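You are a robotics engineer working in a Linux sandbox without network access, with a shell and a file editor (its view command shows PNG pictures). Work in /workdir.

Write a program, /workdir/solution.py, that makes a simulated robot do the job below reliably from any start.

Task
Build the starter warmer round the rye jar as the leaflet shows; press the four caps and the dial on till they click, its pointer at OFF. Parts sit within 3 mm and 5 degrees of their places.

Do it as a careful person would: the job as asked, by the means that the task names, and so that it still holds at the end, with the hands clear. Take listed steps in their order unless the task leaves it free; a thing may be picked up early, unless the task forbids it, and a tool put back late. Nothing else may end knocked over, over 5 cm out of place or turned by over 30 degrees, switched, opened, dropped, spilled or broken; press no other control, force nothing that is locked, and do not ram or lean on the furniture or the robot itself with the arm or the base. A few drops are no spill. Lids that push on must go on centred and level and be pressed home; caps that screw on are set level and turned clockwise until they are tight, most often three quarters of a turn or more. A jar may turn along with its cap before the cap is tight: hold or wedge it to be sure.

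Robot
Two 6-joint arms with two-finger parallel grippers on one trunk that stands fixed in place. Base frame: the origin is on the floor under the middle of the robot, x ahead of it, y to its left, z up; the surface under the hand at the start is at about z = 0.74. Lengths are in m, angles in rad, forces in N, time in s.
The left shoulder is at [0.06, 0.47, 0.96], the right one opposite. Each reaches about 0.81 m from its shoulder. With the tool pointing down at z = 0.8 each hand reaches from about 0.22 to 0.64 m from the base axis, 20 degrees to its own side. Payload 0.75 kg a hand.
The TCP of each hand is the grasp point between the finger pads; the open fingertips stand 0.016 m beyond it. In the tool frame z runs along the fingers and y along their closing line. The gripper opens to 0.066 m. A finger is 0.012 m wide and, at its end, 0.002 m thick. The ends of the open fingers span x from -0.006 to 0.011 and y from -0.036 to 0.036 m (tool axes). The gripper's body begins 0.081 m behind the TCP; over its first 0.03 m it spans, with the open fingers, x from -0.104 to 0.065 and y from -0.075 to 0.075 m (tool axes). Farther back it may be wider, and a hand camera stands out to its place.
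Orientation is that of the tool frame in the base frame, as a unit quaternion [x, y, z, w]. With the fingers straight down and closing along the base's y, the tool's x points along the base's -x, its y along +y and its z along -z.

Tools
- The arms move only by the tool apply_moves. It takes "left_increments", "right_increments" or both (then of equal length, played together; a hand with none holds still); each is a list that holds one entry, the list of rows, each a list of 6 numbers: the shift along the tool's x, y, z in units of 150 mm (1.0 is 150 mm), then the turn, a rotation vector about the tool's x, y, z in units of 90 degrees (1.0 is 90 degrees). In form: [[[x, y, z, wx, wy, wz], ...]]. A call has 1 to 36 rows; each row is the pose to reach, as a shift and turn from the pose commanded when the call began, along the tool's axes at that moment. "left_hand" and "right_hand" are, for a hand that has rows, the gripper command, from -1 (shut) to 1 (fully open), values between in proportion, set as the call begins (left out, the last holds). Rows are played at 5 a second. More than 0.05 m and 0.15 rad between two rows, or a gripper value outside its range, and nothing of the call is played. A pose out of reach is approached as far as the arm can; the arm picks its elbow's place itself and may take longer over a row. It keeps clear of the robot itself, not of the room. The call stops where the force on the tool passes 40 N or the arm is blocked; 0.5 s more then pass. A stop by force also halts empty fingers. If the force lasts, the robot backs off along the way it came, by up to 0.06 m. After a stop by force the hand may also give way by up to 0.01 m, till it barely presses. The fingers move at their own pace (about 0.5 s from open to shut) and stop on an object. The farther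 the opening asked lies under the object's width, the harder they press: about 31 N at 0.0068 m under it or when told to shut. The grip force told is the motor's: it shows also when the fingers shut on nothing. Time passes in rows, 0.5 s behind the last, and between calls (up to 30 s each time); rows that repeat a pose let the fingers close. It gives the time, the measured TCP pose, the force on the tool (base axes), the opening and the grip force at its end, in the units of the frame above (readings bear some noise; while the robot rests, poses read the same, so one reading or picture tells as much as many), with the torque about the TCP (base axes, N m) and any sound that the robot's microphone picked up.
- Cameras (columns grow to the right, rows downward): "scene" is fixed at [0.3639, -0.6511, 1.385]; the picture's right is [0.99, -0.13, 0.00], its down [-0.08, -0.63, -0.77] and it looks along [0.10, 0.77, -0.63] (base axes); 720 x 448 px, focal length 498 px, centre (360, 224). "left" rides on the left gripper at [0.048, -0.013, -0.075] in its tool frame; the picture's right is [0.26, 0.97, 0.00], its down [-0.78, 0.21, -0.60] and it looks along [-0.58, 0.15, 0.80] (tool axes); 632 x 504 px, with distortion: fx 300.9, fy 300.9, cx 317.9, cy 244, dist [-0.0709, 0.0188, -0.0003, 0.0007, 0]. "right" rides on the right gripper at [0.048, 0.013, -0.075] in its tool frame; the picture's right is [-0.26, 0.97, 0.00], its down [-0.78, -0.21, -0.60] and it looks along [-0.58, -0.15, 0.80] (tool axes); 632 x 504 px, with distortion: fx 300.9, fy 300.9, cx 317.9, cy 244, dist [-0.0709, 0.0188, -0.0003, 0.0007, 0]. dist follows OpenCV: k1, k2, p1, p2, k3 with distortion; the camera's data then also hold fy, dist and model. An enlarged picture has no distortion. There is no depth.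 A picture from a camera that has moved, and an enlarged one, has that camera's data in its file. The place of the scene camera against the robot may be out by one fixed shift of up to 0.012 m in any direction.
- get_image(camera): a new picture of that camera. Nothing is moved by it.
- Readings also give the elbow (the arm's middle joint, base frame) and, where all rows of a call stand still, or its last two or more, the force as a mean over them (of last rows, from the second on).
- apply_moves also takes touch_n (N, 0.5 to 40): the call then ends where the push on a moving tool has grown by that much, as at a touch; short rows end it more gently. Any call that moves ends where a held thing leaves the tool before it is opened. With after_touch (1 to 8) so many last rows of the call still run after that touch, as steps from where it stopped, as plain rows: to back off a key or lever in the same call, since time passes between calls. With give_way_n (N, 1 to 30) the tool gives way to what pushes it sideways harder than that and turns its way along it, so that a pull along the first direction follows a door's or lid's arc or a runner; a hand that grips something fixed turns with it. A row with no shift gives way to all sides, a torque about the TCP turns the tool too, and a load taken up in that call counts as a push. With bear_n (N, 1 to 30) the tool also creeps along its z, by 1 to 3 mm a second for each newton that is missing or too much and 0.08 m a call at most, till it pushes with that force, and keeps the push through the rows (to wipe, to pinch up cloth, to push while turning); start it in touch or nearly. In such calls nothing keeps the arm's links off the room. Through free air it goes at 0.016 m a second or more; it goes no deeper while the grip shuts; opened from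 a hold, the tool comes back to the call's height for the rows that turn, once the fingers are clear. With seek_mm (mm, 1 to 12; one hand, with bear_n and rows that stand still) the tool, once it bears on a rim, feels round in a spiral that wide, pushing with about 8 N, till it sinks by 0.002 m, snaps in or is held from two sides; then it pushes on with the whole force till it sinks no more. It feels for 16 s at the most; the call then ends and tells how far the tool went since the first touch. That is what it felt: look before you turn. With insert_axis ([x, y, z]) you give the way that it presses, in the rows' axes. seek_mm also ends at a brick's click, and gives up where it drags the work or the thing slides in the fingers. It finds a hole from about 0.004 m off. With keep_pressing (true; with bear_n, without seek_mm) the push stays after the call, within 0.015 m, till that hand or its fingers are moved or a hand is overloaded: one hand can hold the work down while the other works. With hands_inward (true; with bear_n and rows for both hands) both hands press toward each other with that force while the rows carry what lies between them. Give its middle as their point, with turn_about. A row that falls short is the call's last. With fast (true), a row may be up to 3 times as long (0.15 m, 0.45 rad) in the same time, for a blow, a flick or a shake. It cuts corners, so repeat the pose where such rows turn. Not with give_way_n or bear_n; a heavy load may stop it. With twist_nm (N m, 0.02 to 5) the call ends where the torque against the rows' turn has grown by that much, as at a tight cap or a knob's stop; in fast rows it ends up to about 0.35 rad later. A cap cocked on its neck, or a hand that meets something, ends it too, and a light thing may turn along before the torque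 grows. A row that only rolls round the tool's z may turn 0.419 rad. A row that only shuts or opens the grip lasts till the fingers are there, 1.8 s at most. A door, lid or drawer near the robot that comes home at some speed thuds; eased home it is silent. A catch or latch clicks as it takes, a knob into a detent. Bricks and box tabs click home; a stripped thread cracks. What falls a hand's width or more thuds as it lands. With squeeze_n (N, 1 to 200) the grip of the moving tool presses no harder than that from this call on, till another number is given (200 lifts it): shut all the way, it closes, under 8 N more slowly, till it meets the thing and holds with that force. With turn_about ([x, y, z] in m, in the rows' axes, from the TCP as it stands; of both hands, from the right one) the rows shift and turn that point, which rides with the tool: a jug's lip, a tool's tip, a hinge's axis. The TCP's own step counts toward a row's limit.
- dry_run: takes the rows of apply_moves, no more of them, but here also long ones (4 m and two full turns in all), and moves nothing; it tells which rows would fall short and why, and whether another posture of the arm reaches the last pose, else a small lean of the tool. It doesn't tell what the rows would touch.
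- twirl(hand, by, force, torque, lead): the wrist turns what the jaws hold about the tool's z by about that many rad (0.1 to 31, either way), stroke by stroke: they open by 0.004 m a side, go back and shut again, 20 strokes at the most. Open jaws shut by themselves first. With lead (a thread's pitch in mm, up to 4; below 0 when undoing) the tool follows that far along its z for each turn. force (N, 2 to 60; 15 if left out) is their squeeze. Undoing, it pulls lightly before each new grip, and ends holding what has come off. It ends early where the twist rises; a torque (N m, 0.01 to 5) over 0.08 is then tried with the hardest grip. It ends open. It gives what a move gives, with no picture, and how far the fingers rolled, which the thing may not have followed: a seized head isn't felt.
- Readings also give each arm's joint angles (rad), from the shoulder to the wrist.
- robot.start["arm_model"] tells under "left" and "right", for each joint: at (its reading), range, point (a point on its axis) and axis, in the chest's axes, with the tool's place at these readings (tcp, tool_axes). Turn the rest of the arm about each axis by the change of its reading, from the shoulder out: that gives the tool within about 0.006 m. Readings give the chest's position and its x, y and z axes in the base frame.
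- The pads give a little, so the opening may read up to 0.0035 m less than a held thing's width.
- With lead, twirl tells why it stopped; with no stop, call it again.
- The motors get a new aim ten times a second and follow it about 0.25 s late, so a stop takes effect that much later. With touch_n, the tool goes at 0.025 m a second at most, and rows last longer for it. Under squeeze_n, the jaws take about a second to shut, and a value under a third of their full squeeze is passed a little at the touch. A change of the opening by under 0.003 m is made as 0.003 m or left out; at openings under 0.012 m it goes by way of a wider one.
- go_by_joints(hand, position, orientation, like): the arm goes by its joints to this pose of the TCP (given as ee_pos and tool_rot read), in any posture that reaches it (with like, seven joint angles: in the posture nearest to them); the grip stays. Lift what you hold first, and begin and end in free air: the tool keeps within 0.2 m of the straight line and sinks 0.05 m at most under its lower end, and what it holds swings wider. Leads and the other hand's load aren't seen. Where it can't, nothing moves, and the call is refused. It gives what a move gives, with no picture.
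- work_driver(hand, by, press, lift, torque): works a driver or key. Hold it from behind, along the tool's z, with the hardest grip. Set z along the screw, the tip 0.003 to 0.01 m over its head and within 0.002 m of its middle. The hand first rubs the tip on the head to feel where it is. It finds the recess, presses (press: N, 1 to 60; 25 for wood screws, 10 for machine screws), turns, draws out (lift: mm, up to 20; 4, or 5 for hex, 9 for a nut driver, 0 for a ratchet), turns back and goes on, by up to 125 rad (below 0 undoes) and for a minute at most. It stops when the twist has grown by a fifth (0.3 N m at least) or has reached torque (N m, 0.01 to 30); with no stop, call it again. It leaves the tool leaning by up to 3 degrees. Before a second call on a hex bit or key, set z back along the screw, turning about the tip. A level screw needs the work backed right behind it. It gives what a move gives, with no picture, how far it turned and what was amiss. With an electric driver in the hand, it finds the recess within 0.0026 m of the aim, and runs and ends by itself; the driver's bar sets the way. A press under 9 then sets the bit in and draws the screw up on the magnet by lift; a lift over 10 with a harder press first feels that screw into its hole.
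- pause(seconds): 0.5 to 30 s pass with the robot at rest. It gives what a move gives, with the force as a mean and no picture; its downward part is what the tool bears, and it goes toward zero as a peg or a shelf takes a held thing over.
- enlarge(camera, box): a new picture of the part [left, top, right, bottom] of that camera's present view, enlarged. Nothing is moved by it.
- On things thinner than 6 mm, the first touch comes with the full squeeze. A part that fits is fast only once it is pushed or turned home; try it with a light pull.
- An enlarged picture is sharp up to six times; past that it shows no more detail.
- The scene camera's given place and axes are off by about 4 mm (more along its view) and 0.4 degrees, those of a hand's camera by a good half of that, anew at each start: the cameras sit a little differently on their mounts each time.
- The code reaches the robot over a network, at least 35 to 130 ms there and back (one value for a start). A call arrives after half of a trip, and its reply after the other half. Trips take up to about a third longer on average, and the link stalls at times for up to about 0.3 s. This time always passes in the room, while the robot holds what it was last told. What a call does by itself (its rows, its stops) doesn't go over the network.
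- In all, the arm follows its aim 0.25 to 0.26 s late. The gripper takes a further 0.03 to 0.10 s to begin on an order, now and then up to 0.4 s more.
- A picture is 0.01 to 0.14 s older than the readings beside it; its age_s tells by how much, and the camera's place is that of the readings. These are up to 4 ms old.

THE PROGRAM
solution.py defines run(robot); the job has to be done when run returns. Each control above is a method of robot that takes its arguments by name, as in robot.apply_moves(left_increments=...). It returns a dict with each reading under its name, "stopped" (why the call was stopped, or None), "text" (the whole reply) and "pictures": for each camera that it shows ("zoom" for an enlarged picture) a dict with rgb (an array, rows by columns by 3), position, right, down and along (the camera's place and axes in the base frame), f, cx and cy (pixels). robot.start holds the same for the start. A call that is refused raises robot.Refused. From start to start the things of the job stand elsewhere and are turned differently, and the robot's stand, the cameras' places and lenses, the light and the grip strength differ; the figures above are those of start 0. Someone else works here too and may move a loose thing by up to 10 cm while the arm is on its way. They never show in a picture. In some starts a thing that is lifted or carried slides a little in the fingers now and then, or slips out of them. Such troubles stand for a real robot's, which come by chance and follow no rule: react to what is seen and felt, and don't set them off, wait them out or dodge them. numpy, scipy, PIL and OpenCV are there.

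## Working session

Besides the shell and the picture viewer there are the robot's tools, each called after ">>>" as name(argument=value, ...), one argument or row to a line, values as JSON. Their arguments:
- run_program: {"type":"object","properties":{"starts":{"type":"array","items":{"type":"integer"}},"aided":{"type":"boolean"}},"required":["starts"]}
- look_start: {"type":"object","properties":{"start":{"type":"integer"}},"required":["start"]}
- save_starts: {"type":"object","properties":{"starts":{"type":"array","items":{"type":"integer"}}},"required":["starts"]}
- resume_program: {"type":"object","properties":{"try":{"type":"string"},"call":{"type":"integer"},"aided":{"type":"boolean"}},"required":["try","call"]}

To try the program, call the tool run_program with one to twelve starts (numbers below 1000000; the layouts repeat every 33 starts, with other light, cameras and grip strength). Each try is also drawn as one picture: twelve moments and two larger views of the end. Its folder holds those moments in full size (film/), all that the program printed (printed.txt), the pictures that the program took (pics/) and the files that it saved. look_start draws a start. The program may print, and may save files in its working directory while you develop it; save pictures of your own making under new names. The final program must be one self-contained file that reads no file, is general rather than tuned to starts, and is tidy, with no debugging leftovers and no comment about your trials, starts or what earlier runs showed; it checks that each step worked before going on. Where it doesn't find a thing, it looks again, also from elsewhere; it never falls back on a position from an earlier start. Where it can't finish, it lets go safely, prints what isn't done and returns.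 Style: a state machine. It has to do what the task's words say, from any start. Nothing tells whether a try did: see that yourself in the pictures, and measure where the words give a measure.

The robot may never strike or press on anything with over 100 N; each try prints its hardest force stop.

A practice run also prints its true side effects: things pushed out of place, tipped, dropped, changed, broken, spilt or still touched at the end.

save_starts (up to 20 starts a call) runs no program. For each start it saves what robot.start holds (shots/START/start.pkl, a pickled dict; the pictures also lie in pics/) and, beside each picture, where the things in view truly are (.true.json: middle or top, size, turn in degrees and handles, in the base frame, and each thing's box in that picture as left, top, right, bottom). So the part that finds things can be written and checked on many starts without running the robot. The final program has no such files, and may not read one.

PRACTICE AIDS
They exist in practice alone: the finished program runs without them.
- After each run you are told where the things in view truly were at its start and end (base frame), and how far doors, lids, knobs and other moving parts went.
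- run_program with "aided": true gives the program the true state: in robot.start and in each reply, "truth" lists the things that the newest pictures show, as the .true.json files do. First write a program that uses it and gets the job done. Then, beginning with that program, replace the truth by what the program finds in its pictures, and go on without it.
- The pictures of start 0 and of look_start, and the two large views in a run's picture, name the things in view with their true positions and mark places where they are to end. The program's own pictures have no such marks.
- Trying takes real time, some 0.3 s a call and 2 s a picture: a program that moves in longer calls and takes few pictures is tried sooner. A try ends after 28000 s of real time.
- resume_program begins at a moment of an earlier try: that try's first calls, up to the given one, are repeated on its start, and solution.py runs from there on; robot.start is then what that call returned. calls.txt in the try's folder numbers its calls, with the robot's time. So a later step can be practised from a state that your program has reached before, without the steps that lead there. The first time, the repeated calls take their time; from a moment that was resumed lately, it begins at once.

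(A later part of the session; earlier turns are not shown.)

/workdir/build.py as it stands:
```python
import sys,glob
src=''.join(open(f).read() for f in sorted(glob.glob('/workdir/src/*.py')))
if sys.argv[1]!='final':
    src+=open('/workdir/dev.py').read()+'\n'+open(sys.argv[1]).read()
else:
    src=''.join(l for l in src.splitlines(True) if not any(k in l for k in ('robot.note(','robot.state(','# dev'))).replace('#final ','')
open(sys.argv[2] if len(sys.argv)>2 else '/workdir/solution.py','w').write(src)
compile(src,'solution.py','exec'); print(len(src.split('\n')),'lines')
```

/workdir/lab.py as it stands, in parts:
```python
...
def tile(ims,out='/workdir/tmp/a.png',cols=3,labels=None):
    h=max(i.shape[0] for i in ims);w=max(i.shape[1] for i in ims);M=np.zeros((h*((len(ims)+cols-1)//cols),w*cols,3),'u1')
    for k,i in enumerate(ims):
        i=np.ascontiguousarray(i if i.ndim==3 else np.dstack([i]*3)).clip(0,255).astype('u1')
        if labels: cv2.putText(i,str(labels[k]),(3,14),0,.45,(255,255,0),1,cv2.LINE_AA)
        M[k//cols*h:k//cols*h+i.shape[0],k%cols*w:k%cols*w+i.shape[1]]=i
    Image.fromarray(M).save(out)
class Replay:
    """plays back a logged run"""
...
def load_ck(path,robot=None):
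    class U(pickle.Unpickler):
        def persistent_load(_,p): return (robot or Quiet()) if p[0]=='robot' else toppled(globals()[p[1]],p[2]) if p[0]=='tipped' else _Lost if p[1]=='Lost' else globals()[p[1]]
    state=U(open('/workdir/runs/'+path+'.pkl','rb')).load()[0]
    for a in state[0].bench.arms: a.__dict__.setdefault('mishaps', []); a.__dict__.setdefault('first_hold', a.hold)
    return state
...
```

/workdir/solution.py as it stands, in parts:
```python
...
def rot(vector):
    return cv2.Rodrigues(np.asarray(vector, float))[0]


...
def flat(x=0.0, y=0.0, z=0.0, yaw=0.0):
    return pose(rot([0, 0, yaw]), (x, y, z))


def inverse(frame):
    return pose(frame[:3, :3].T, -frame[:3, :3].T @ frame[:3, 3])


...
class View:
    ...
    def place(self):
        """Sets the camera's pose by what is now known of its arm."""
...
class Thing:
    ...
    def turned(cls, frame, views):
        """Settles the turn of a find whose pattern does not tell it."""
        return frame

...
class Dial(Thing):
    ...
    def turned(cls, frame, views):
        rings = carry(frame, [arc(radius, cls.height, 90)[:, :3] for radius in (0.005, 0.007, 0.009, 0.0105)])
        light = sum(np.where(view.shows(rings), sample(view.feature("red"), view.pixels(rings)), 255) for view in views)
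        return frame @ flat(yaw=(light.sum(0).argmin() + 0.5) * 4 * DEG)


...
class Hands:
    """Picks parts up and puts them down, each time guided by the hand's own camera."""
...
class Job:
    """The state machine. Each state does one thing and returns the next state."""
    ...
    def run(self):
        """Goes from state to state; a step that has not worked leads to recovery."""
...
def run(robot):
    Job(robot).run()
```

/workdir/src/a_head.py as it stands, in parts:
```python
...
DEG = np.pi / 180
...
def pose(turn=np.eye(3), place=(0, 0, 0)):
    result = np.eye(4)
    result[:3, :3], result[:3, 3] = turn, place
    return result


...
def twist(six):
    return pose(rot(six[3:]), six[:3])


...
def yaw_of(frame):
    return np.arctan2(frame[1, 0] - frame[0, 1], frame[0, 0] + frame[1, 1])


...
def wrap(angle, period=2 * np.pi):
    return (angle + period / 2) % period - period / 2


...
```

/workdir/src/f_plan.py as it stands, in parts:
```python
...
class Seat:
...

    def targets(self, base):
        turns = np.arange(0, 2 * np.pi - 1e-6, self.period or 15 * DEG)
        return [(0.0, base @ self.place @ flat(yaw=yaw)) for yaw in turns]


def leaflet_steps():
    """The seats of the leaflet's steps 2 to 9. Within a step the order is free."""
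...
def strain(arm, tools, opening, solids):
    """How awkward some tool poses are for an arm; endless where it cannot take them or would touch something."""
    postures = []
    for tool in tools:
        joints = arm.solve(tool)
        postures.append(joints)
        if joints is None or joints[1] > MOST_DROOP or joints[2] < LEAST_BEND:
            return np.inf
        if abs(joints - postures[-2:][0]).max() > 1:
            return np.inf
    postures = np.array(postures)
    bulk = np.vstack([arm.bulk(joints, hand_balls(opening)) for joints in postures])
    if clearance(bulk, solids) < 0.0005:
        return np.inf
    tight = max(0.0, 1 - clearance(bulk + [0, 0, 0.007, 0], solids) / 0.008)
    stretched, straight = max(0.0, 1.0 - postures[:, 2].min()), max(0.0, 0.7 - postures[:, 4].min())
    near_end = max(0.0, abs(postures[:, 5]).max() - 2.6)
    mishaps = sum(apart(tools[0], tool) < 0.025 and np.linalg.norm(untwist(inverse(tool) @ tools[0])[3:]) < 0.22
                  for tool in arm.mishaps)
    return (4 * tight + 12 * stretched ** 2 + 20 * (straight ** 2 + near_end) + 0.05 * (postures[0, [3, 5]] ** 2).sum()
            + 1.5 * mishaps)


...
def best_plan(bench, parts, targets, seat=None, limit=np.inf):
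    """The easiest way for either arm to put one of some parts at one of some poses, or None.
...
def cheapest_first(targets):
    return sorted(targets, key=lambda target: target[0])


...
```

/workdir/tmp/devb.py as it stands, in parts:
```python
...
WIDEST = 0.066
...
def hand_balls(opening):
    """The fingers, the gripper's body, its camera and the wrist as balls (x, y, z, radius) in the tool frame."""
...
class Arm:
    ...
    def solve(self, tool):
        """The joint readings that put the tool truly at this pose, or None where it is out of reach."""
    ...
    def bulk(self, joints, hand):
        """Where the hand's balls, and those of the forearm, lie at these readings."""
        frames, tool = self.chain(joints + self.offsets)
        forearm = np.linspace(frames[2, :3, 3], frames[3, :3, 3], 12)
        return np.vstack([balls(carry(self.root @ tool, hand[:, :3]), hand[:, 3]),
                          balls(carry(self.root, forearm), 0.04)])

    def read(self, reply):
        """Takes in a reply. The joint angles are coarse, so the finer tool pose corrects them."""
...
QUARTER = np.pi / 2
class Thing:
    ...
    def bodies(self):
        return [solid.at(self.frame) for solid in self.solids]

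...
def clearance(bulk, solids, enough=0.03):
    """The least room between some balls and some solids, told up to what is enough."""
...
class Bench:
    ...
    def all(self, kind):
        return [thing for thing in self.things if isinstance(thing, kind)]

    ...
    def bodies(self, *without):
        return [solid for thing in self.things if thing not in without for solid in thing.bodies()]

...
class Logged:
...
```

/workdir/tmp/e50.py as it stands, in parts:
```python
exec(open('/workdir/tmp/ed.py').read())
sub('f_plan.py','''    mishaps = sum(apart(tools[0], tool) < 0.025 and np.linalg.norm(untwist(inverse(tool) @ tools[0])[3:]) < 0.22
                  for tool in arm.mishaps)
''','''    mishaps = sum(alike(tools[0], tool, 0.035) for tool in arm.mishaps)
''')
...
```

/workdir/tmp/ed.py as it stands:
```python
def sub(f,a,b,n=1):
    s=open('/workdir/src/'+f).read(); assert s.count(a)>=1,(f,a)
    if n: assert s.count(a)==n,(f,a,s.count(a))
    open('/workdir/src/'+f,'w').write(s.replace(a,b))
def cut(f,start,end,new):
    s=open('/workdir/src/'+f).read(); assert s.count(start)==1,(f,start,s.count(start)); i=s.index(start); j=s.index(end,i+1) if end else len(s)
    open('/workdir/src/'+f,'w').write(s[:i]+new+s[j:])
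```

```bash
cd /workdir; sed -i 's/alike(tools\[0\], tool, 0.035)/alike(tools[0], tool, 0.04)/' tmp/e50.py; python3 tmp/e50.py; python3 - <<'E'
exec(open('/workdir/tmp/ed.py').read())
sub('f_plan.py','+ 1.5 * mishaps)','+ 1.5 * mishaps ** 2)')
E
cat > tmp/t_rev.py <<'E'
exec(open('/workdir/lab.py').read())
import re
for d in sorted(_g.glob('runs/048_*')+_g.glob('runs/042_*')):
    t=open(d+'/trace.txt').read() if _g.glob(d+'/trace.txt') else open(d+'/printed.txt').read()
    cks=sorted(int(f.split('_')[-1][:-4]) for f in _g.glob(d+'/ck_*.pkl'))
    for n in cks[::-1]:
        job,name=load_ck(f'{d[5:]}/ck_{n}')
        st=next((s for s in job.steps if not all(x.done for x in s)),None)
        if st and st[0].kind is Frame and not st[0].part:
            b=job.bench;seat=job.steps[2][0]
            p=best_plan(b,[seat.part],seat.targets(b.base.frame),seat)
            if p: print(d,n,p.arm.name,'cost %.1f tilt %.0f'%(p.cost,np.arcsin(-p.hold[2,0])/DEG),'face %.0f'%(wrap(yaw_of(p.part.frame@p.hold)-yaw_of(b.base.frame),QUARTER)/DEG),'turn %.0f'%(wrap(yaw_of(p.target)-yaw_of(p.part.frame))/DEG),'room %.1f'%(1e3*clearance(p.arm.bulk(p.arm.solve(p.part.frame@p.hold),hand_balls(WIDEST)),b.bodies(p.part))),flush=True)
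            else: print(d,n,'NONE')
            break
E
time timeout 200 python3 tmp/t_rev.py
```

```text
runs/042_start20 900 left cost 0.1 tilt -0 face 36 turn -85 room 5.3
runs/042_start21 1169 left cost 0.0 tilt -0 face -16 turn 3 room 5.6
runs/042_start22 972 left cost 0.1 tilt -5 face -44 turn -1 room 6.3
runs/042_start23 899 left cost 0.1 tilt -5 face 40 turn 5 room 6.1
runs/042_start24 975 left cost 0.0 tilt -0 face 29 turn -3 room 5.8
runs/042_start26 954 left cost 0.0 tilt -0 face -16 turn -1 room 6.9
runs/042_start27 902 left cost 0.0 tilt -0 face -32 turn -2 room 6.4
runs/042_start28 897 left cost 0.0 tilt -0 face -18 turn 1 room 5.7
runs/042_start29 1344 left cost 0.0 tilt -0 face -25 turn 1 room 6.0
runs/042_start30 1107 left cost 0.0 tilt -0 face 0 turn 2 room 6.7
runs/048_start32 952 left cost 0.0 tilt -0 face 6 turn -1 room 5.9
runs/048_start53 861 left cost 0.0 tilt -0 face 3 turn 1 room 5.5
runs/048_start54 979 left cost 0.1 tilt -0 face -35 turn 2 room 5.2
runs/048_start55 1039 left cost 0.4 tilt -5 face -39 turn 174 room 5.5
runs/048_start56 942 left cost 0.2 tilt -5 face -41 turn -4 room 5.6
runs/048_start57 935 left cost 0.1 tilt -0 face 3 turn 88 room 6.3
runs/048_start58 1029 left cost 0.2 tilt -0 face 5 turn -94 room 5.5
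runs/048_start59 954 left cost 0.1 tilt -5 face -44 turn -1 room 6.8
runs/048_start60 856 left cost 0.0 tilt -0 face -20 turn -1 room 6.2
runs/048_start61 1076 left cost 0.2 tilt -0 face 8 turn -3 room 6.0
runs/048_start64 1120 left cost 0.2 tilt -0 face -44 turn 96 room 5.1
real	0m12.865s
user	0m9.262s
sys	0m0.767s
```

```bash
cd /workdir; python3 - <<'E'
exec(open('/workdir/tmp/ed.py').read())
sub('f_plan.py','''    def targets(self, base):
        turns = np.arange(0, 2 * np.pi - 1e-6, self.period or 15 * DEG)
        return [(0.0, base @ self.place @ flat(yaw=yaw)) for yaw in turns]
''','''    def targets(self, base):
        """The poses at which a part fits; one that is here already had better not be turned."""
        turns = np.arange(0, 2 * np.pi - 1e-6, self.period or 15 * DEG)
        return cheapest_first((abs(yaw_of(inverse(self.part.frame) @ target)) if self.part else 0.0, target)
                              for target in (base @ self.place @ flat(yaw=yaw) for yaw in turns))
''')
E
cat > exp/r_jar.py <<'E'
LIMIT=7
def dev_run(robot):
    import builtins
    out=open('trace.txt','w');real=builtins.print
    def both(*a,**k):
        real(*a,**k,file=out,flush=True)
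        t=' '.join(map(str,a))
        if t.startswith(('Setback','Not done','The warmer','While','Traceback','REFUSED','TRUE','REV')) or 'Error' in t or 'thud' in t: real('@%d'%(robot.offset+len(robot.log)-1),t[-500:] if 'Error' in t else t[:150])
    globals()['print']=both
    job=Job(robot);seat=job.steps[2][0];home=seat.place
    a=(robot.start['left_ee_pos'][0]*1e4)%6.28
    seat.place=flat(.0038*np.cos(a),.0038*np.sin(a))@home
    state0=Logged.state;n=[0];mis=Hands.misfit
    def misfit(s,arm,st,*a):
        e=mis(s,arm,st,*a)
        if st is seat:
            T=robot.truth or [];j=[t['centre'] for t in T if 'jar' in t['name'] and t['centre'][2]>.8];b=[t for t in T if t['name']=='warmer base']
            tr=None
            if j and b:
                yaw=yaw_of(job.bench.base.frame);tr=(rot([0,0,-yaw])@(np.array(j[0])-b[0]['centre']))[:2]-(0,.0285);tr=(tr*1e3).round(1)
            print('REV',arm.name,((e[:3]+seat.place[:3,3]-home[:3,3])*1e3).round(1),'true',tr)
        return e
    Hands.misfit=misfit
    def state(s,job,st):
        if st.__name__=='review':
            seat.place=home;n[0]+=1
            if n[0]==1: seat.part.frame=job.bench.base.frame@home
            print('REV start')
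        if st.__name__=='choose' and n[0]==1 and seat.done: job.reviewed=False
        if st.__name__=='choose' and job.steps[5][0].done: raise EOFError
        state0(s,job,st)
    Logged.state=state
    try: job.run(job.calibrate)
    except EOFError: pass
E
rm -f resume.txt; python3 build.py exp/r_jar.py; python3 -c "import ast;ast.parse(open('solution.py').read())"; python3 - <<'E'
import json
print([(t['name'],t['centre']) for t in json.load(open('/workdir/shots/0/pics/000_scene.true.json'))['things']])
E
timeout 100 python3 tmp/t_rev.py | awk '{print $1,$5,$9,$11,$13}' | tr '\n' ';'
```

```text
2634 lines
[('warmer base', [0.378, 0.064, 0.762]), ('heat plate', [0.338, 0.223, 0.746]), ('rye starter jar', [0.548, -0.014, 0.778]), ('corner post', [0.446, 0.35, 0.813]), ('warmer pane', [0.432, 0.239, 0.794]), ('corner post', [0.496, 0.35, 0.813]), ('warmer pane', [0.477, 0.236, 0.794]), ('corner post', [0.546, 0.35, 0.813]), ('warmer pane', [0.522, 0.233, 0.794]), ('corner post', [0.596, 0.35, 0.813]), ('warmer pane', [0.567, 0.23, 0.794]), ('top frame', [0.449, -0.206, 0.744]), ('warmer lid', [0.606, -0.122, 0.755]), ('post cap', [0.293, -0.072, 0.746]), ('post cap', [0.334, -0.049, 0.746]), ('post cap', [0.333, -0.093, 0.746])]
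runs/042_start20 0.3 36 5 5.3;runs/042_start21 0.1 -16 3 5.6;runs/042_start22 0.1 -44 -1 6.3;runs/042_start23 0.2 40 5 6.1;runs/042_start24 0.1 29 -3 5.8;runs/042_start26 0.0 -16 -1 6.9;runs/042_start27 0.0 -32 -2 6.4;runs/042_start28 0.0 -18 1 5.7;runs/042_start29 0.0 -25 1 6.0;runs/042_start30 0.0 0 2 6.7;runs/048_start32 0.0 6 -1 5.9;runs/048_start53 0.0 3 1 5.5;runs/048_start54 0.1 -35 2 5.2;runs/048_start55 0.5 -39 -6 5.5;runs/048_start56 0.2 -41 -4 5.6;runs/048_start57 0.2 -43 -2 6.2;runs/048_start58 0.4 -41 -4 5.7;runs/048_start59 0.1 -44 -1 6.8;runs/048_start60 0.0 -20 -1 6.2;runs/048_start61 0.3 8 -3 6.0;runs/048_start64 0.4 -44 6 5.1;
```

>>> run_program(
  starts=[162,151,161,63],
  aided=true,
)

```text
start 162: the program ran to its end; ended at 555 s after 341 calls; force stops 0; side effects: none; picture: runs/050_start162/film.png
truly, at the start (base frame, m): warmer base middle [0.523, 0.075, 0.762], turned -90.0 degrees; heat plate middle [0.343, -0.035, 0.746], turned -133.0 degrees; rye starter jar middle [0.644, -0.064, 0.778], turned -111.0 degrees; corner post middle [0.503, 0.362, 0.813], turned -90.0 degrees; warmer pane middle [0.429, 0.228, 0.794], turned -85.0 degrees; corner post middle [0.553, 0.361, 0.813], turned -90.0 degrees; warmer pane middle [0.474, 0.232, 0.794], turned -85.0 degrees; corner post middle [0.603, 0.361, 0.813], turned -90.0 degrees; warmer pane middle [0.519, 0.236, 0.794], turned -85.0 degrees; corner post middle [0.653, 0.361, 0.813], turned -90.0 degrees; warmer pane middle [0.564, 0.24, 0.794], turned -85.0 degrees; top frame middle [0.504, -0.173, 0.744], turned 92.0 degrees; warmer lid middle [0.662, -0.227, 0.755], turned 16.0 degrees; post cap middle [0.547, -0.039, 0.746], turned -26.0 degrees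; post cap middle [0.46, -0.051, 0.746], turned 109.0 degrees; post cap middle [0.397, -0.16, 0.746], turned -96.0 degrees
truly, at the end (base frame, m): warmer base middle [0.523, 0.075, 0.762], turned -90.0 degrees; rye starter jar middle [0.644, -0.064, 0.778], turned -111.0 degrees; corner post middle [0.503, 0.362, 0.813], turned -90.0 degrees; warmer pane middle [0.371, 0.2, 0.794], turned -59.0 degrees; corner post middle [0.553, 0.361, 0.813], turned -90.0 degrees; warmer pane middle [0.41, 0.223, 0.794], turned -59.0 degrees; corner post middle [0.603, 0.361, 0.813], turned -90.0 degrees; warmer pane middle [0.448, 0.246, 0.794], turned -59.0 degrees; corner post middle [0.653, 0.361, 0.813], turned -90.0 degrees; warmer pane middle [0.485, 0.266, 0.794], turned -59.0 degrees; top frame middle [0.504, -0.173, 0.744], turned 92.0 degrees; warmer lid middle [0.662, -0.227, 0.755], turned 16.0 degrees; post cap middle [0.547, -0.039, 0.746], turned -26.0 degrees; post cap middle [0.46, -0.051, 0.746], turned 109.0 degrees; post cap middle [0.397, -0.16, 0.746], turned -96.0 degrees; post cap middle [0.402, -0.239, 0.746], turned 96.0 degrees
@190 Setback: the dial is in the way of the fingers.
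@208 Setback: the left arm cannot reach [0.647 0.137 0.783].
@230 Setback: the dial is in the way of the fingers.
@248 Setback: the left arm cannot reach [0.647 0.137 0.783].
@274 Setback: the dial is in the way of the fingers.
@293 Setback: the left arm cannot reach [0.646 0.137 0.783].
@323 Setback: the dial is in the way of the fingers.
@341 Setback: the left arm cannot reach [0.646 0.137 0.783].

start 151: the program ran to its end; ended at 1109 s after 948 calls; force stops 0; side effects: none; picture: runs/050_start151/film.png
truly, at the start (base frame, m): warmer base middle [0.409, 0.075, 0.762], turned 90.0 degrees; heat plate middle [0.298, 0.312, 0.746], turned 0.0 degrees; rye starter jar middle [0.598, -0.282, 0.778], turned -31.0 degrees; corner post middle [0.37, 0.323, 0.813], turned -81.0 degrees; warmer pane middle [0.438, 0.218, 0.794], turned -91.0 degrees; corner post middle [0.419, 0.331, 0.813], turned -81.0 degrees; warmer pane middle [0.483, 0.217, 0.794], turned -91.0 degrees; corner post middle [0.469, 0.339, 0.813], turned -81.0 degrees; warmer pane middle [0.528, 0.217, 0.794], turned -91.0 degrees; corner post middle [0.518, 0.346, 0.813], turned -81.0 degrees; warmer pane middle [0.573, 0.216, 0.794], turned -91.0 degrees; top frame middle [0.454, -0.151, 0.744], turned -94.0 degrees; warmer lid middle [0.622, -0.076, 0.755], turned 177.0 degrees; post cap middle [0.459, -0.021, 0.746], turned 73.0 degrees; post cap middle [0.418, -0.056, 0.746], turned 89.0 degrees; post cap middle [0.297, -0.156, 0.746], turned 20.0 degrees
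truly, at the end (base frame, m): warmer base middle [0.378, 0.053, 0.762], turned 89.0 degrees; heat plate middle [0.349, 0.054, 0.779], turned 105.0 degrees; rye starter jar middle [0.349, 0.054, 0.823], turned 13.0 degrees; corner post middle [0.3, 0.104, 0.818], turned 179.0 degrees; warmer pane middle [0.349, 0.004, 0.821], turned -1.0 degrees; corner post middle [0.4, 0.103, 0.818], turned 179.0 degrees; warmer pane middle [0.4, 0.053, 0.821], turned -91.0 degrees; corner post middle [0.399, 0.003, 0.818], turned 179.0 degrees; warmer pane middle [0.299, 0.055, 0.821], turned -91.0 degrees; corner post middle [0.299, 0.004, 0.818], turned 179.0 degrees; warmer pane middle [0.35, 0.103, 0.821], turned -1.0 degrees; top frame middle [0.35, 0.054, 0.873], turned -91.0 degrees; warmer lid middle [0.622, -0.076, 0.755], turned 177.0 degrees; post cap middle [0.486, -0.272, 0.746], turned 88.0 degrees; post cap middle [0.418, -0.056, 0.746], turned 89.0 degrees; post cap middle [0.297, -0.156, 0.746], turned 20.0 degrees
@339 REV right [ 2.1  2.1 -0.1] true [2.6 2.5]
@343 Setback: the post rack is not where it was.
@845 REV start
@849 REV left [ 1.8  1.8 -1.9] true [2.6 2.5]
@853 REV right [ 2.   2.1 -0. ] true [2.6 2.5]
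@893 REV left [ 1.3  0.6 -0.8] true [0.6 0.5]
@893 REV start
@896 REV left [ 0.5  0.  -1. ] true [0.6 0.5]
@900 REV right [ 0.7  0.3 -0.9] true [0.7 0.5]

start 161: the program ran to its end; ended at 1428 s after 1165 calls; force stops 0; side effects: sw jar on the floor; picture: runs/050_start161/film.png
truly, at the start (base frame, m): warmer base middle [0.524, 0.078, 0.762], turned -89.0 degrees; heat plate middle [0.379, 0.215, 0.746], turned -138.0 degrees; rye starter jar middle [0.672, -0.064, 0.778], turned 62.0 degrees; corner post middle [0.493, 0.343, 0.813], turned -96.0 degrees; warmer pane middle [0.549, 0.221, 0.794], turned -88.0 degrees; corner post middle [0.543, 0.338, 0.813], turned -96.0 degrees; warmer pane middle [0.594, 0.222, 0.794], turned -88.0 degrees; corner post middle [0.593, 0.332, 0.813], turned -96.0 degrees; warmer pane middle [0.639, 0.223, 0.794], turned -88.0 degrees; corner post middle [0.643, 0.327, 0.813], turned -96.0 degrees; warmer pane middle [0.684, 0.225, 0.794], turned -88.0 degrees; top frame middle [0.493, -0.099, 0.744], turned -57.0 degrees; warmer lid middle [0.543, -0.286, 0.755], turned -45.0 degrees; post cap middle [0.336, -0.024, 0.746], turned 97.0 degrees; post cap middle [0.354, -0.082, 0.746], turned 152.0 degrees; post cap middle [0.407, -0.249, 0.746], turned 29.0 degrees
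truly, at the end (base frame, m): warmer base middle [0.335, 0.082, 0.762], turned -164.0 degrees; heat plate middle [0.343, 0.055, 0.779], turned -116.0 degrees; corner post middle [0.377, 0.117, 0.818], turned -164.0 degrees; warmer pane middle [0.357, 0.007, 0.821], turned 16.0 degrees; corner post middle [0.309, -0.007, 0.818], turned -164.0 degrees; warmer pane middle [0.391, 0.068, 0.821], turned -74.0 degrees; corner post middle [0.405, 0.021, 0.818], turned -164.0 degrees; warmer pane middle [0.295, 0.041, 0.821], turned 106.0 degrees; corner post middle [0.281, 0.089, 0.818], turned -164.0 degrees; warmer pane middle [0.33, 0.103, 0.821], turned -164.0 degrees; top frame middle [0.343, 0.055, 0.873], turned 16.0 degrees; warmer lid middle [0.543, -0.286, 0.755], turned -45.0 degrees; post cap middle [0.354, -0.193, 0.746], turned 142.0 degrees; post cap middle [0.354, -0.082, 0.746], turned 152.0 degrees; post cap middle [0.407, -0.249, 0.746], turned 29.0 degrees; post cap middle [0.39, -0.311, 0.746], turned 90.0 degrees
@527 REV left [ 3.6 -2.1 -0.1] true [ 3.3 -1.6]
@893    [893 1060.7s] heard: thud
@894 Setback: the base is not where it was.
@1093 REV start
@1102 REV start

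start 63: the program ran to its end; ended at 1320 s after 1110 calls; force stops 0; side effects: none; picture: runs/050_start63/film.png
truly, at the start (base frame, m): warmer base middle [0.523, 0.075, 0.762], turned -90.0 degrees; heat plate middle [0.343, -0.035, 0.746], turned -133.0 degrees; rye starter jar middle [0.644, -0.064, 0.778], turned -111.0 degrees; corner post middle [0.503, 0.362, 0.813], turned -90.0 degrees; warmer pane middle [0.429, 0.228, 0.794], turned -85.0 degrees; corner post middle [0.553, 0.361, 0.813], turned -90.0 degrees; warmer pane middle [0.474, 0.232, 0.794], turned -85.0 degrees; corner post middle [0.603, 0.361, 0.813], turned -90.0 degrees; warmer pane middle [0.519, 0.236, 0.794], turned -85.0 degrees; corner post middle [0.653, 0.361, 0.813], turned -90.0 degrees; warmer pane middle [0.564, 0.24, 0.794], turned -85.0 degrees; top frame middle [0.504, -0.173, 0.744], turned 92.0 degrees; warmer lid middle [0.662, -0.227, 0.755], turned 16.0 degrees; post cap middle [0.547, -0.039, 0.746], turned -26.0 degrees; post cap middle [0.46, -0.051, 0.746], turned 109.0 degrees; post cap middle [0.397, -0.16, 0.746], turned -96.0 degrees
truly, at the end (base frame, m): warmer base middle [0.379, 0.047, 0.762], turned 0.0 degrees; heat plate middle [0.38, 0.076, 0.779], turned -180.0 degrees; rye starter jar middle [0.379, 0.077, 0.823], turned -7.0 degrees; corner post middle [0.43, 0.125, 0.818], turned -180.0 degrees; warmer pane middle [0.38, 0.026, 0.821], turned 0.0 degrees; corner post middle [0.33, 0.026, 0.818], turned -180.0 degrees; warmer pane middle [0.43, 0.076, 0.821], turned 90.0 degrees; corner post middle [0.43, 0.025, 0.818], turned 180.0 degrees; warmer pane middle [0.329, 0.076, 0.821], turned -90.0 degrees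; corner post middle [0.329, 0.126, 0.818], turned 180.0 degrees; warmer pane middle [0.38, 0.125, 0.821], turned 0.0 degrees; top frame middle [0.38, 0.076, 0.874], turned 180.0 degrees; warmer lid middle [0.662, -0.227, 0.755], turned 16.0 degrees; post cap middle [0.547, -0.039, 0.746], turned -26.0 degrees; post cap middle [0.351, -0.204, 0.746], turned 179.0 degrees; post cap middle [0.397, -0.16, 0.746], turned -96.0 degrees
@558 REV left [-0.1  4.5 -0.2] true [-0.5  4.5]
@1038 REV start
@1042 REV left [-0.3  2.1 -1.6] true [-0.4  1.5]
@1046 REV right [-0.3  2.5 -0.8] true [-0.3  1.5]
@1046 REV start
@1050 REV left [-0.3  2.4 -1.4] true [-0.4  1.5]
@1054 REV right [-0.5  2.3 -0.7] true [-0.4  1.5]
```

```bash
cd /workdir; grep -v "glide" runs/050_start162/trace.txt | cut -c1-200 | head -50; grep glide runs/050_start162/trace.txt | tail -3 | cut -c1-400; echo ------; awk '/^@8[0-9][0-9] /{p=1} p' runs/050_start161/trace.txt | cut -c1-420 | head -60
```

```text
@69 137s arrange
drag pane rack left tilt -0 [0.503 0.228] -> [0.466 0.236] 14
   sight pane rack [ 0.7 -0.8 -2.8 -2.9  0.1 -1.4] 0.64 87
   sight pane [ 0.1  0.  -2.8  0.1  0.8 -0.3] 0.98 50
   sight pane rack [ 0.   0.1 -2.8 -2.3 -0.2  0.3] 0.66 73
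   sight pane [ 0.1  0.  -2.6  2.9  0.3  1.7] 0.91 42
   grip [-0.9 -0.2  1.1 -4.  -2.9  5.9] 1.8
@87 188s arrange
drag pane rack left tilt -0 [0.466 0.238] -> [0.437 0.232] 5
   sight pane rack [ -0.4  -0.2  -1.8   3.8  -1.3 -10.3] 0.75 98
   sight pane [ 0.5 -0.  -1.8  7.4  0.1  6. ] 0.94 49
   sight pane rack [ 0.   0.2 -2.6  3.9 -0.4  1. ] 0.6 73
   sight pane [-0.2 -0.  -2.5  9.6 -0.   0.7] 0.89 40
   grip [-0.6  0.7 -0.5 -1.3 -4.5 -3.2] 1.8
@106 208s arrange
drag pane rack left tilt -0 [0.439 0.234] -> [0.471 0.231] -5
   sight pane rack [-0.9 -0.4 -1.8  3.5 -0.9  2.5] 0.68 92
   sight pane [ 1.1 -0.  -1.7  1.3  1.1 -8. ] 0.9 47
   sight pane rack [-0.  -0.1 -2.4  2.2  0.1  0.2] 0.54 64
   sight pane [ 0.2  0.  -2.4  4.4  1.3  4.7] 0.98 43
   grip [ 1.1 -0.8  2.1  5.2  9.1  9.7] 1.8
@128 230s arrange
drag pane rack left tilt -0 [0.47  0.231] -> [0.449 0.231] 7
   sight pane rack [ 2.7  0.9 -1.9  3.3 -0.8 17.9] 0.71 98
   sight pane [-2.1 -0.  -1.9 37.  -3.4 -6.7] 0.94 51
   sight pane rack [-0.1 -0.  -2.5  2.8 -0.4 -0.3] 0.62 74
   sight pane [-0.4 -0.  -2.5 39.1 -0.2  0.5] 0.95 40
   grip [ 1.3  0.   1.2  4.   0.7 -2.5] 1.8
@148 251s arrange
drag pane rack left tilt -0 [0.453 0.232] -> [0.432 0.228] 7
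   sight pane rack [ -3.5   0.3  -2.    3.   -0.8 -18.9] 0.68 91
   sight pane [ 0.7  0.  -2.1  7.2  0.8 10. ] 0.92 47
   sight pane rack [-0.1  0.  -2.   2.1 -0.3  0.1] 0.54 65
   sight pane [-0.1 -0.  -2.   8.6  0.3  1.8] 0.96 44
   grip [-0.5 -0.2  0.6 -2.9 -6.9 -2. ] 1.8
@166 270s arrange
pick dial left tilt -35 cost 15.3 [0.667 0.121] -> [ 0.396 -0.104] -60
   sight dial [-1.6 -0.3  0.8  0.9 -0.7 26.5] 0.96 90
Setback: the dial is in the way of the fingers.
@190 297s recover
   inspect dial 1.0 0.0 [667.  122.2] -99.8
@205 322s arrange
pick dial left tilt -35 cost 14.2 [0.667 0.122] -> [ 0.396 -0.104] -30
   sight dial [ -0.   -0.4   0.8   0.6  -0.8 154.6] 0.96 90
Setback: the left arm cannot reach [0.647 0.137 0.783].
@208 336s recover
@210 339s arrange
pick dial left tilt -35 cost 16.6 [0.667 0.122] -> [ 0.396 -0.104] -60
   sight dial [-0.5 -0.3  0.8  1.2 -0.7  8.2] 0.96 90
Setback: the dial is in the way of the fingers.
   glide 0.7,0.4,11/2 1.1,0.3,10/1 0.5,-0.2,9/0 0.5,-0.3,9/1 -0.0,0.0,7/2 0.4,-0.9,6/2 0.3,-0.9,6/4 0.5,-0.9,6/4 0.5,-1.0,6/4 0.8,-1.0,6/4 0.6,-0.8,6/4 0.6,-0.7,6/6 0.5,-0.8,6/6 0.8,-0.6,6/8
   glide 0.6,-0.7,11/1 0.8,-0.3,10/2 0.6,0.1,9/2 0.1,0.7,8/0 -0.1,0.5,7/2 -0.1,-0.1,7/3 0.1,0.1,6/2 0.6,-0.4,6/3 0.7,-0.8,6/2 0.5,-0.7,6/4 0.6,-0.6,6/5 0.6,-0.8,6/6 0.8,-0.6,6/5 0.6,-0.5,6/5 0.8,-0.7,5/5 1.0,-0.5,5/7 0.9,-0.5,5/7 0.8,-0.4,5/8
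   glide 0.6,0.4,11/2 1.0,0.3,11/2 0.9,0.4,11/1 -0.0,-0.8,11/1 -1.3,-0.4,9/2 0.4,-0.8,10/1 -0.5,0.7,7/2 0.7,-0.1,9/1 0.3,0.2,7/1 0.3,0.2,7/1 0.1,0.3,6/3 0.2,0.3,6/2 0.3,0.2,6/3 0.6,0.1,6/4 0.5,-0.2,6/4 0.9,-0.6,6/5 1.0,-0.6,5/6 1.1,-0.2,5/7 1.2,-0.1,5/7 1.2,-0.1,5/7 1.2,-0.1,5/7 1.4,-0.1,5/8
------
@804 972s choose
pick pane left tilt 10 cost 0.6 [0.556 0.207] -> [0.431 0.063] -15
   sight pane rack [ 1.9 -0.4 -3.7  2.3 -0.5  1.9] 0.59 92
   sight pane [-1.1  0.  -3.8  8.  -1.7 -4. ] 1.0 53
   glide 0.3,0.7,12/2 -0.4,0.6,8/0 -0.4,0.6,8/1 -0.4,0.4,7/2 -0.1,0.4,3/2 0.3,0.2,3/2 -0.2,0.3,1/1 0.3,-0.1,0/1
   sight pane rack [-0.4  0.1 -4.   1.8  0.  -0.2] 0.44 48
   sight pane [-0.2  0.  -4.1 11.3  0.5  3.6] 0.98 41
   grip [ 0.3  0.4 -0.8 -2.7 -3.1  5.2] 1.9
   hold [-0.1  0.2  0.3  4.8 -1.8 -2.4] 0.93 64
   base [-0.1 -1.2 -1.2 -0.   1.3  5.9] 0.55 138 0
   glide 0.5,1.0,5/1 1.3,-0.1,5/1 1.2,0.1,3/1 -0.1,0.5,2/0 -0.6,0.7,1/-0 -0.6,0.7,1/1 -0.7,0.6,1/-1 0.9,-1.1,-1/2
   hold [-0.   0.2 -0.2  4.2 -1.1 -2.8] 0.87 60
   base [ 0.4  0.1 -1.  -0.4  0.5 -0.1] 0.59 137 0
   glide 0.7,-0.8,103/3 -0.6,0.2,104/-2 -0.4,-0.1,104/-0 0.9,-1.3,102/2 0.2,-0.1,98/1 0.0,0.3,98/-0 -0.1,0.3,98/-0 -0.5,0.6,97/1 -0.4,0.4,97/1 0.9,-0.6,96/1 0.5,-0.3,94/2 1.0,-0.8,93/2 1.1,-0.6,89/2 0.1,0.1,83/1 0.1,0.1,81/1 0.9,-0.8,79/1 0.3,-0.3,75/2 0.8,-0.5,72/2 1.6,-1.4,71/2 1.1,-1.1,67/1 1.4,-1.4,63/2 0.9,-0.7,58/1 0.1,-0.5,55/2 0.8,-1.1,51/2 0.7,-0.9,47/2 0.6,-1.1,43/3 1.2,-1.6,39/3 0.3,-0.8,34/2 0.3,-0.6,30/1
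   down -2.7 [ 0.2 -0.4  3.4]
   hold [-2.7  0.1  0.2  5.9  0.7 -2. ] 0.7 49
   in [ -3.1   0.2  -2.4 -10.   11.5  -7.3]
   base [ 0.  -0.5  0.1 -0.6  0.7 -0.2] 0.6 70 0
   check [ 0.1 -1.4  3.7  1.3 -0.   1.8] 0.78 28
@875 1038s choose
pick pane left tilt 10 cost 2.6 [0.599 0.222] -> [0.33 0.06] -16
   sight pane rack [ 0.5 -0.8 -3.4 -0.9 -1.4  0.1] 0.61 86
   sight pane [-1.2  0.1 -3.6 -0.5 -2.7 -9.2] 1.0 52
   glide 0.4,0.8,11/1 -0.3,-0.1,11/1 0.4,-0.3,10/2 0.0,-0.1,7/1 0.2,-0.2,7/2 -0.9,0.1,5/0 -1.3,0.2,3/1 -0.8,0.0,1/1 -0.3,-0.2,1/1 -0.3,-0.2,0/1
   sight pane rack [-0.3  0.4 -4.  -2.1 -0.8  0.8] 0.56 54
   sight pane [-0.1  0.1 -4.2  3.8 -0.2  1.1] 1.0 42
   grip [ 0.2  0.2 -1.2  4.1  4.   6.1] 1.9
   [893 1060.7s] heard: thud
   hold [ 0.8  0.  -1.1 -2.4  0.2 -2.5] 0.42 28
   base unseen 0.01 3
Setback: the base is not where it was.
@894 1061s recover
   hold [ -2.4   0.3  -1.3 -25.9  20.    6.4] 0.79 54
@936 1124s arrange
@956 1193s choose
pick pane left tilt -10 cost 2.7 [0.603 0.22 ] -> [0.294 0.044] 178
   glide -6.2,-1.0,-2/2 -4.8,0.4,25/2 -2.6,-0.0,23/1 -2.5,0.1,23/-0 -2.3,0.1,19/1 -2.3,0.2,19/1 -2.2,0.2,19/1 0.9,0.0,17/1 1.4,0.0,13/2 0.7,0.4,9/1 1.7,-0.3,8/2 2.4,-0.6,8/2 2.8,-1.0,6/2 2.4,-0.7,3/2 2.7,-0.9,2/3 2.9,-1.1,0/4
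   sight pane rack [ 0.1  0.3 -4.1 -1.9 -0.3  3.3] 0.71 101
   sight pane [  2.3   0.1  -4.8 -25.    2.4  -4.4] 0.9 46
   glide -0.1,-0.8,15/2 -0.5,-0.4,12/1 -0.3,-0.2,10/2 -0.5,0.2,7/2 -0.8,0.3,6/0 -0.7,0.3,6/1 -0.6,0.4,3/1 0.8,-0.7,-0/1
   sight pane rack [-0.4  0.3 -4.5 -2.5 -0.5 -0.8] 0.71 85
   sight pane [  0.3   0.1  -4.9 -26.6  -0.9  -1.2] 0.96 44
   grip [ 0.7 -0.9  0.3  5.5  3.4  4.1] 1.9
   hold [ 0.1 -0.2 -0.   2.7 -4.8 -0.1] 0.81 59
   base [ 1.2 -0.3 -0.2  2.5  1.8  0.6] 0.66 179 0
   glide 1.1,-1.0,8/1 0.3,-0.0,5/1 0.1,-0.3,4/2 0.1,-0.3,2/2 0.2,-0.4,1/1 0.3,-0.7,0/-1
   hold [ 0.  -0.1  0.   4.   0.1 -2.2] 0.74 54
   base [ 0.1 -0.  -0.5  2.6  2.4  0.3] 0.63 166 0
   glide 0.2,-0.6,107/-0 0.7,-1.1,105/1 0.5,-1.4,104/1 0.1,-0.8,101/1 -0.6,0.6,100/0 -0.6,0.7,100/2 -0.7,0.8,100/0 -0.0,-0.8,98/0 0.0,-0.9,97/1 -0.2,0.1,94/0 0.5,0.9,94/0 0.6,0.9,94/-0 1.1,-0.0,94/2 0.9,-0.0,91/2 1.0,-0.5,87/2 0.4,0.5,82/2 0.9,-0.4,81/1 0.8,-0.7,78/1 0.8,-1.4,74/1 1.2,-1.4,70/2 0.4,-0.6,66/2 0.6,-1.1,62/2 0.5,-1.8,58/1 0.4,-1.8,55/2 -0.1,-0.5,50/1 0.4,-1.8,46/1 0.3,-1.9,43/2 -0.3,-1.0,39/2 -0.4,-1.3,
   down -1.6 [ 0.4 -0.9  1.5]
   hold [-3.  -0.4 -1.6  2.3  8.3 -2.6] 0.8 57
   in [ 3.2 -0.8 -0.6  4.5 -0.2 -3.6]
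   base [-0.  -0.1 -1.1  2.4  2.5 -2.5] 0.53 141 0
   check [-0.   0.   0.2  3.5 -0.   1.5] 0.9 27
@1027 1270s choose
pick pane left tilt -20 cost 4.0 [0.642 0.237] -> [0.326 0.107] -92
   sight pane rack [-0.  -2.7 -4.3 -3.7 -0.5  1.6] 0.87 97
   sight pane [-0.1  0.  -4.1 -0.3 -0.6  0.6] 0.8 20
   glide -1.3,-0.4,7/1 -2.0,-0.3,5/0 -0.8,-0.3,5/2 -0.9,-0.2,4/0 0.5,-0.3,1/0 0.4,-0.3,1/2 0.8,-0.3,0/1
   sight pane rack [-0.1  0.2 -4.5 -2.8 -0.5 -1.8] 0.8 86
```

View /workdir/runs/050_start161/film.png

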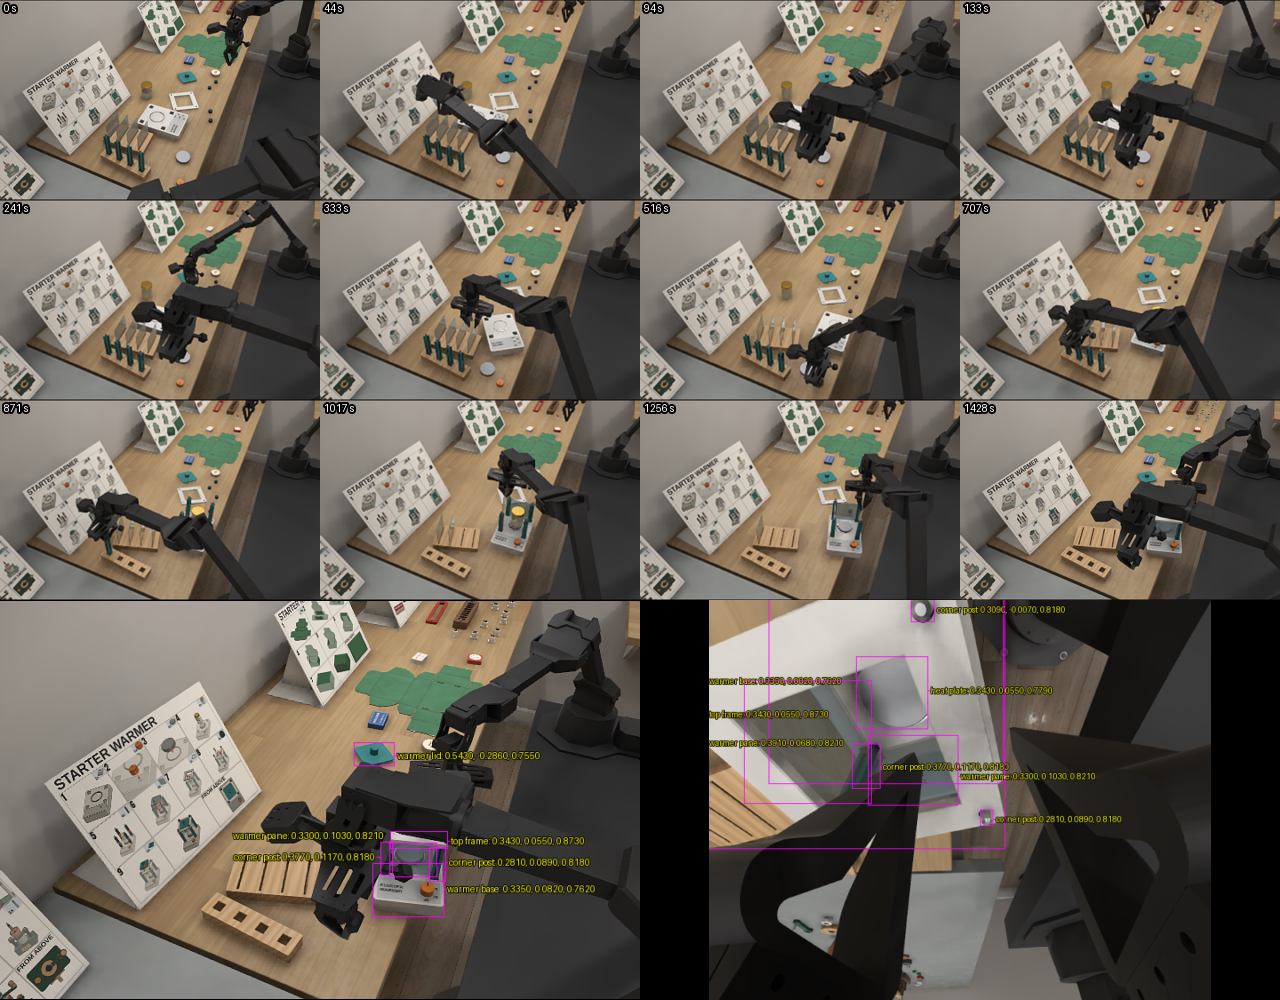

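```bash
cd /workdir; cat > tmp/k1.py <<'E'
exec(open('/workdir/lab.py').read())
r=Replay('050_start161')
for i in range(886,897):
    n,k,d,_=r.log[i]
    print(i,n,d.get('time_s'),d.get('left_ee_pos'),d.get('left_wrist_force'),d.get('stopped'),len(k.get('left_increments',[[]])[0]),[ (t['name'][:11],t['centre'],t.get('yaw_deg',t.get('turn'))) for t in d.get('truth',[]) if t['name'][:11] in('warmer base','rye starter')])
job,_=load_ck('050_start161/ck_875');b=job.bench;print(b.base.frame[:3,3],yaw_of(b.base.frame)/DEG,[(type(p).__name__,p.frame[:3,3]) for p in b.base.riders])
for i in (891,892,893):
    d=r.log[i-1][2];T=pose(Rotation.from_quat(d['left_tool_rot']).as_matrix(),d['left_ee_pos'])
    print(i,[tuple((T@twist(np.array(row)*([.15]*3+[np.pi/2]*3)))[:3,3].round(3).tolist()) for row in r.log[i][1]['left_increments'][0]])
ims=[]
for i in sorted(r.files):
    if 868<i<940: ims.append((i,cv2.resize(np.array(Image.open(r.files[i]).convert('RGB')),(474,378),interpolation=cv2.INTER_AREA)))
tile([x for _,x in ims[:8]],cols=4,labels=[i for i,_ in ims[:8]])
E
python3 tmp/k1.py; cat runs/049_start161/printed.txt; grep -h "thud" runs/04[28]_*/printed.txt | wc -l; sed -n 42,75p runs/050_start162/trace.txt | grep -v glide | grep pick
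```

```text
886 apply_moves 1051.4 [0.6033, 0.208, 0.8288] [-9.1, 3.2, 1.1] None 1 [('warmer base', [0.382, 0.085, 0.762], None), ('rye starter', [0.38, 0.058, 0.823], None)]
887 apply_moves 1052.2 [0.6036, 0.2079, 0.8265] [-8.9, 3.8, 0.6] None 1 [('warmer base', [0.382, 0.085, 0.762], None), ('rye starter', [0.38, 0.058, 0.823], None)]
888 apply_moves 1053.0 [0.6041, 0.2077, 0.8264] [-1.4, 1.1, 0.9] None 1 [('warmer base', [0.382, 0.085, 0.762], None), ('rye starter', [0.38, 0.058, 0.823], None)]
889 apply_moves 1053.8 [0.6041, 0.2077, 0.8261] [-4.3, 0.8, 0.8] None 1 [('warmer base', [0.382, 0.085, 0.762], None), ('rye starter', [0.38, 0.058, 0.823], None)]
890 enlarge None None None None 0 [('warmer base', [0.382, 0.085, 0.762], None), ('rye starter', [0.38, 0.058, 0.823], None)]
891 apply_moves 1055.8 [0.6045, 0.2074, 0.8255] [4.4, -1.7, 1.3] None 4 [('warmer base', [0.382, 0.085, 0.762], None), ('rye starter', [0.38, 0.058, 0.823], None)]
892 apply_moves 1057.1 [0.6013, 0.2092, 0.8434] [0.3, 0.0, -2.9] None 4 [('warmer base', [0.382, 0.085, 0.762], None), ('rye starter', [0.38, 0.058, 0.823], None)]
893 apply_moves 1060.7 [0.3394, 0.0501, 0.9852] [9.9, -2.2, 8.8] None 14 [('warmer base', [0.357, 0.078, 0.788], None), ('rye starter', [0.278, 0.029, 0.047], None)]
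894 get_image None None None None 0 [('warmer base', [0.356, 0.078, 0.788], None), ('rye starter', [0.316, 0.016, 0.043], None)]
895 apply_moves 1067.2 [0.5916, 0.2046, 0.8537] [2.1, -1.6, 2.1] None 20 [('warmer base', [0.335, 0.082, 0.762], None), ('rye starter', [0.384, -0.512, 0.027], None)]
896 get_image None None None None 0 [('warmer base', [0.335, 0.082, 0.762], None), ('rye starter', [0.384, -0.512, 0.027], None)]
[0.38  0.062 0.772] -176.89870585504107 [('Dial', array([0.34 , 0.153, 0.773])), ('Plate', array([0.38 , 0.062, 0.773])), ('Jar', array([0.377, 0.064, 0.785])), ('Post', array([0.433, 0.015, 0.752])), ('Post', array([0.333, 0.01 , 0.752])), ('Post', array([0.428, 0.115, 0.752])), ('Post', array([0.328, 0.11 , 0.752])), ('Pane', array([0.383, 0.013, 0.773])), ('Pane', array([0.43 , 0.065, 0.773]))]
Setback: the base is not where it was.
Setback: the base is not where it was.
Setback: the base is not where it was.
Setback: the base is not where it was.
Setback: the base is not where it was.
The warmer is built.
1
pick dial left tilt -35 cost 15.3 [0.667 0.121] -> [ 0.396 -0.104] -60
pick dial left tilt -35 cost 14.2 [0.667 0.122] -> [ 0.396 -0.104] -30
pick dial left tilt -35 cost 16.6 [0.667 0.122] -> [ 0.396 -0.104] -60
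pick dial left tilt -35 cost 16.7 [0.667 0.122] -> [ 0.352 -0.12 ] -60
pick dial left tilt -35 cost 20.9 [0.667 0.122] -> [ 0.396 -0.104] -60
pick dial left tilt -35 cost 21.7 [0.667 0.123] -> [ 0.352 -0.12 ] -60Traceback (most recent call last):
  File "/workdir/tmp/k1.py", line 8, in <module>
    d=r.log[i-1][2];T=pose(Rotation.from_quat(d['left_tool_rot']).as_matrix(),d['left_ee_pos'])
                                              ~^^^^^^^^^^^^^^^^^
KeyError: 'left_tool_rot'
```

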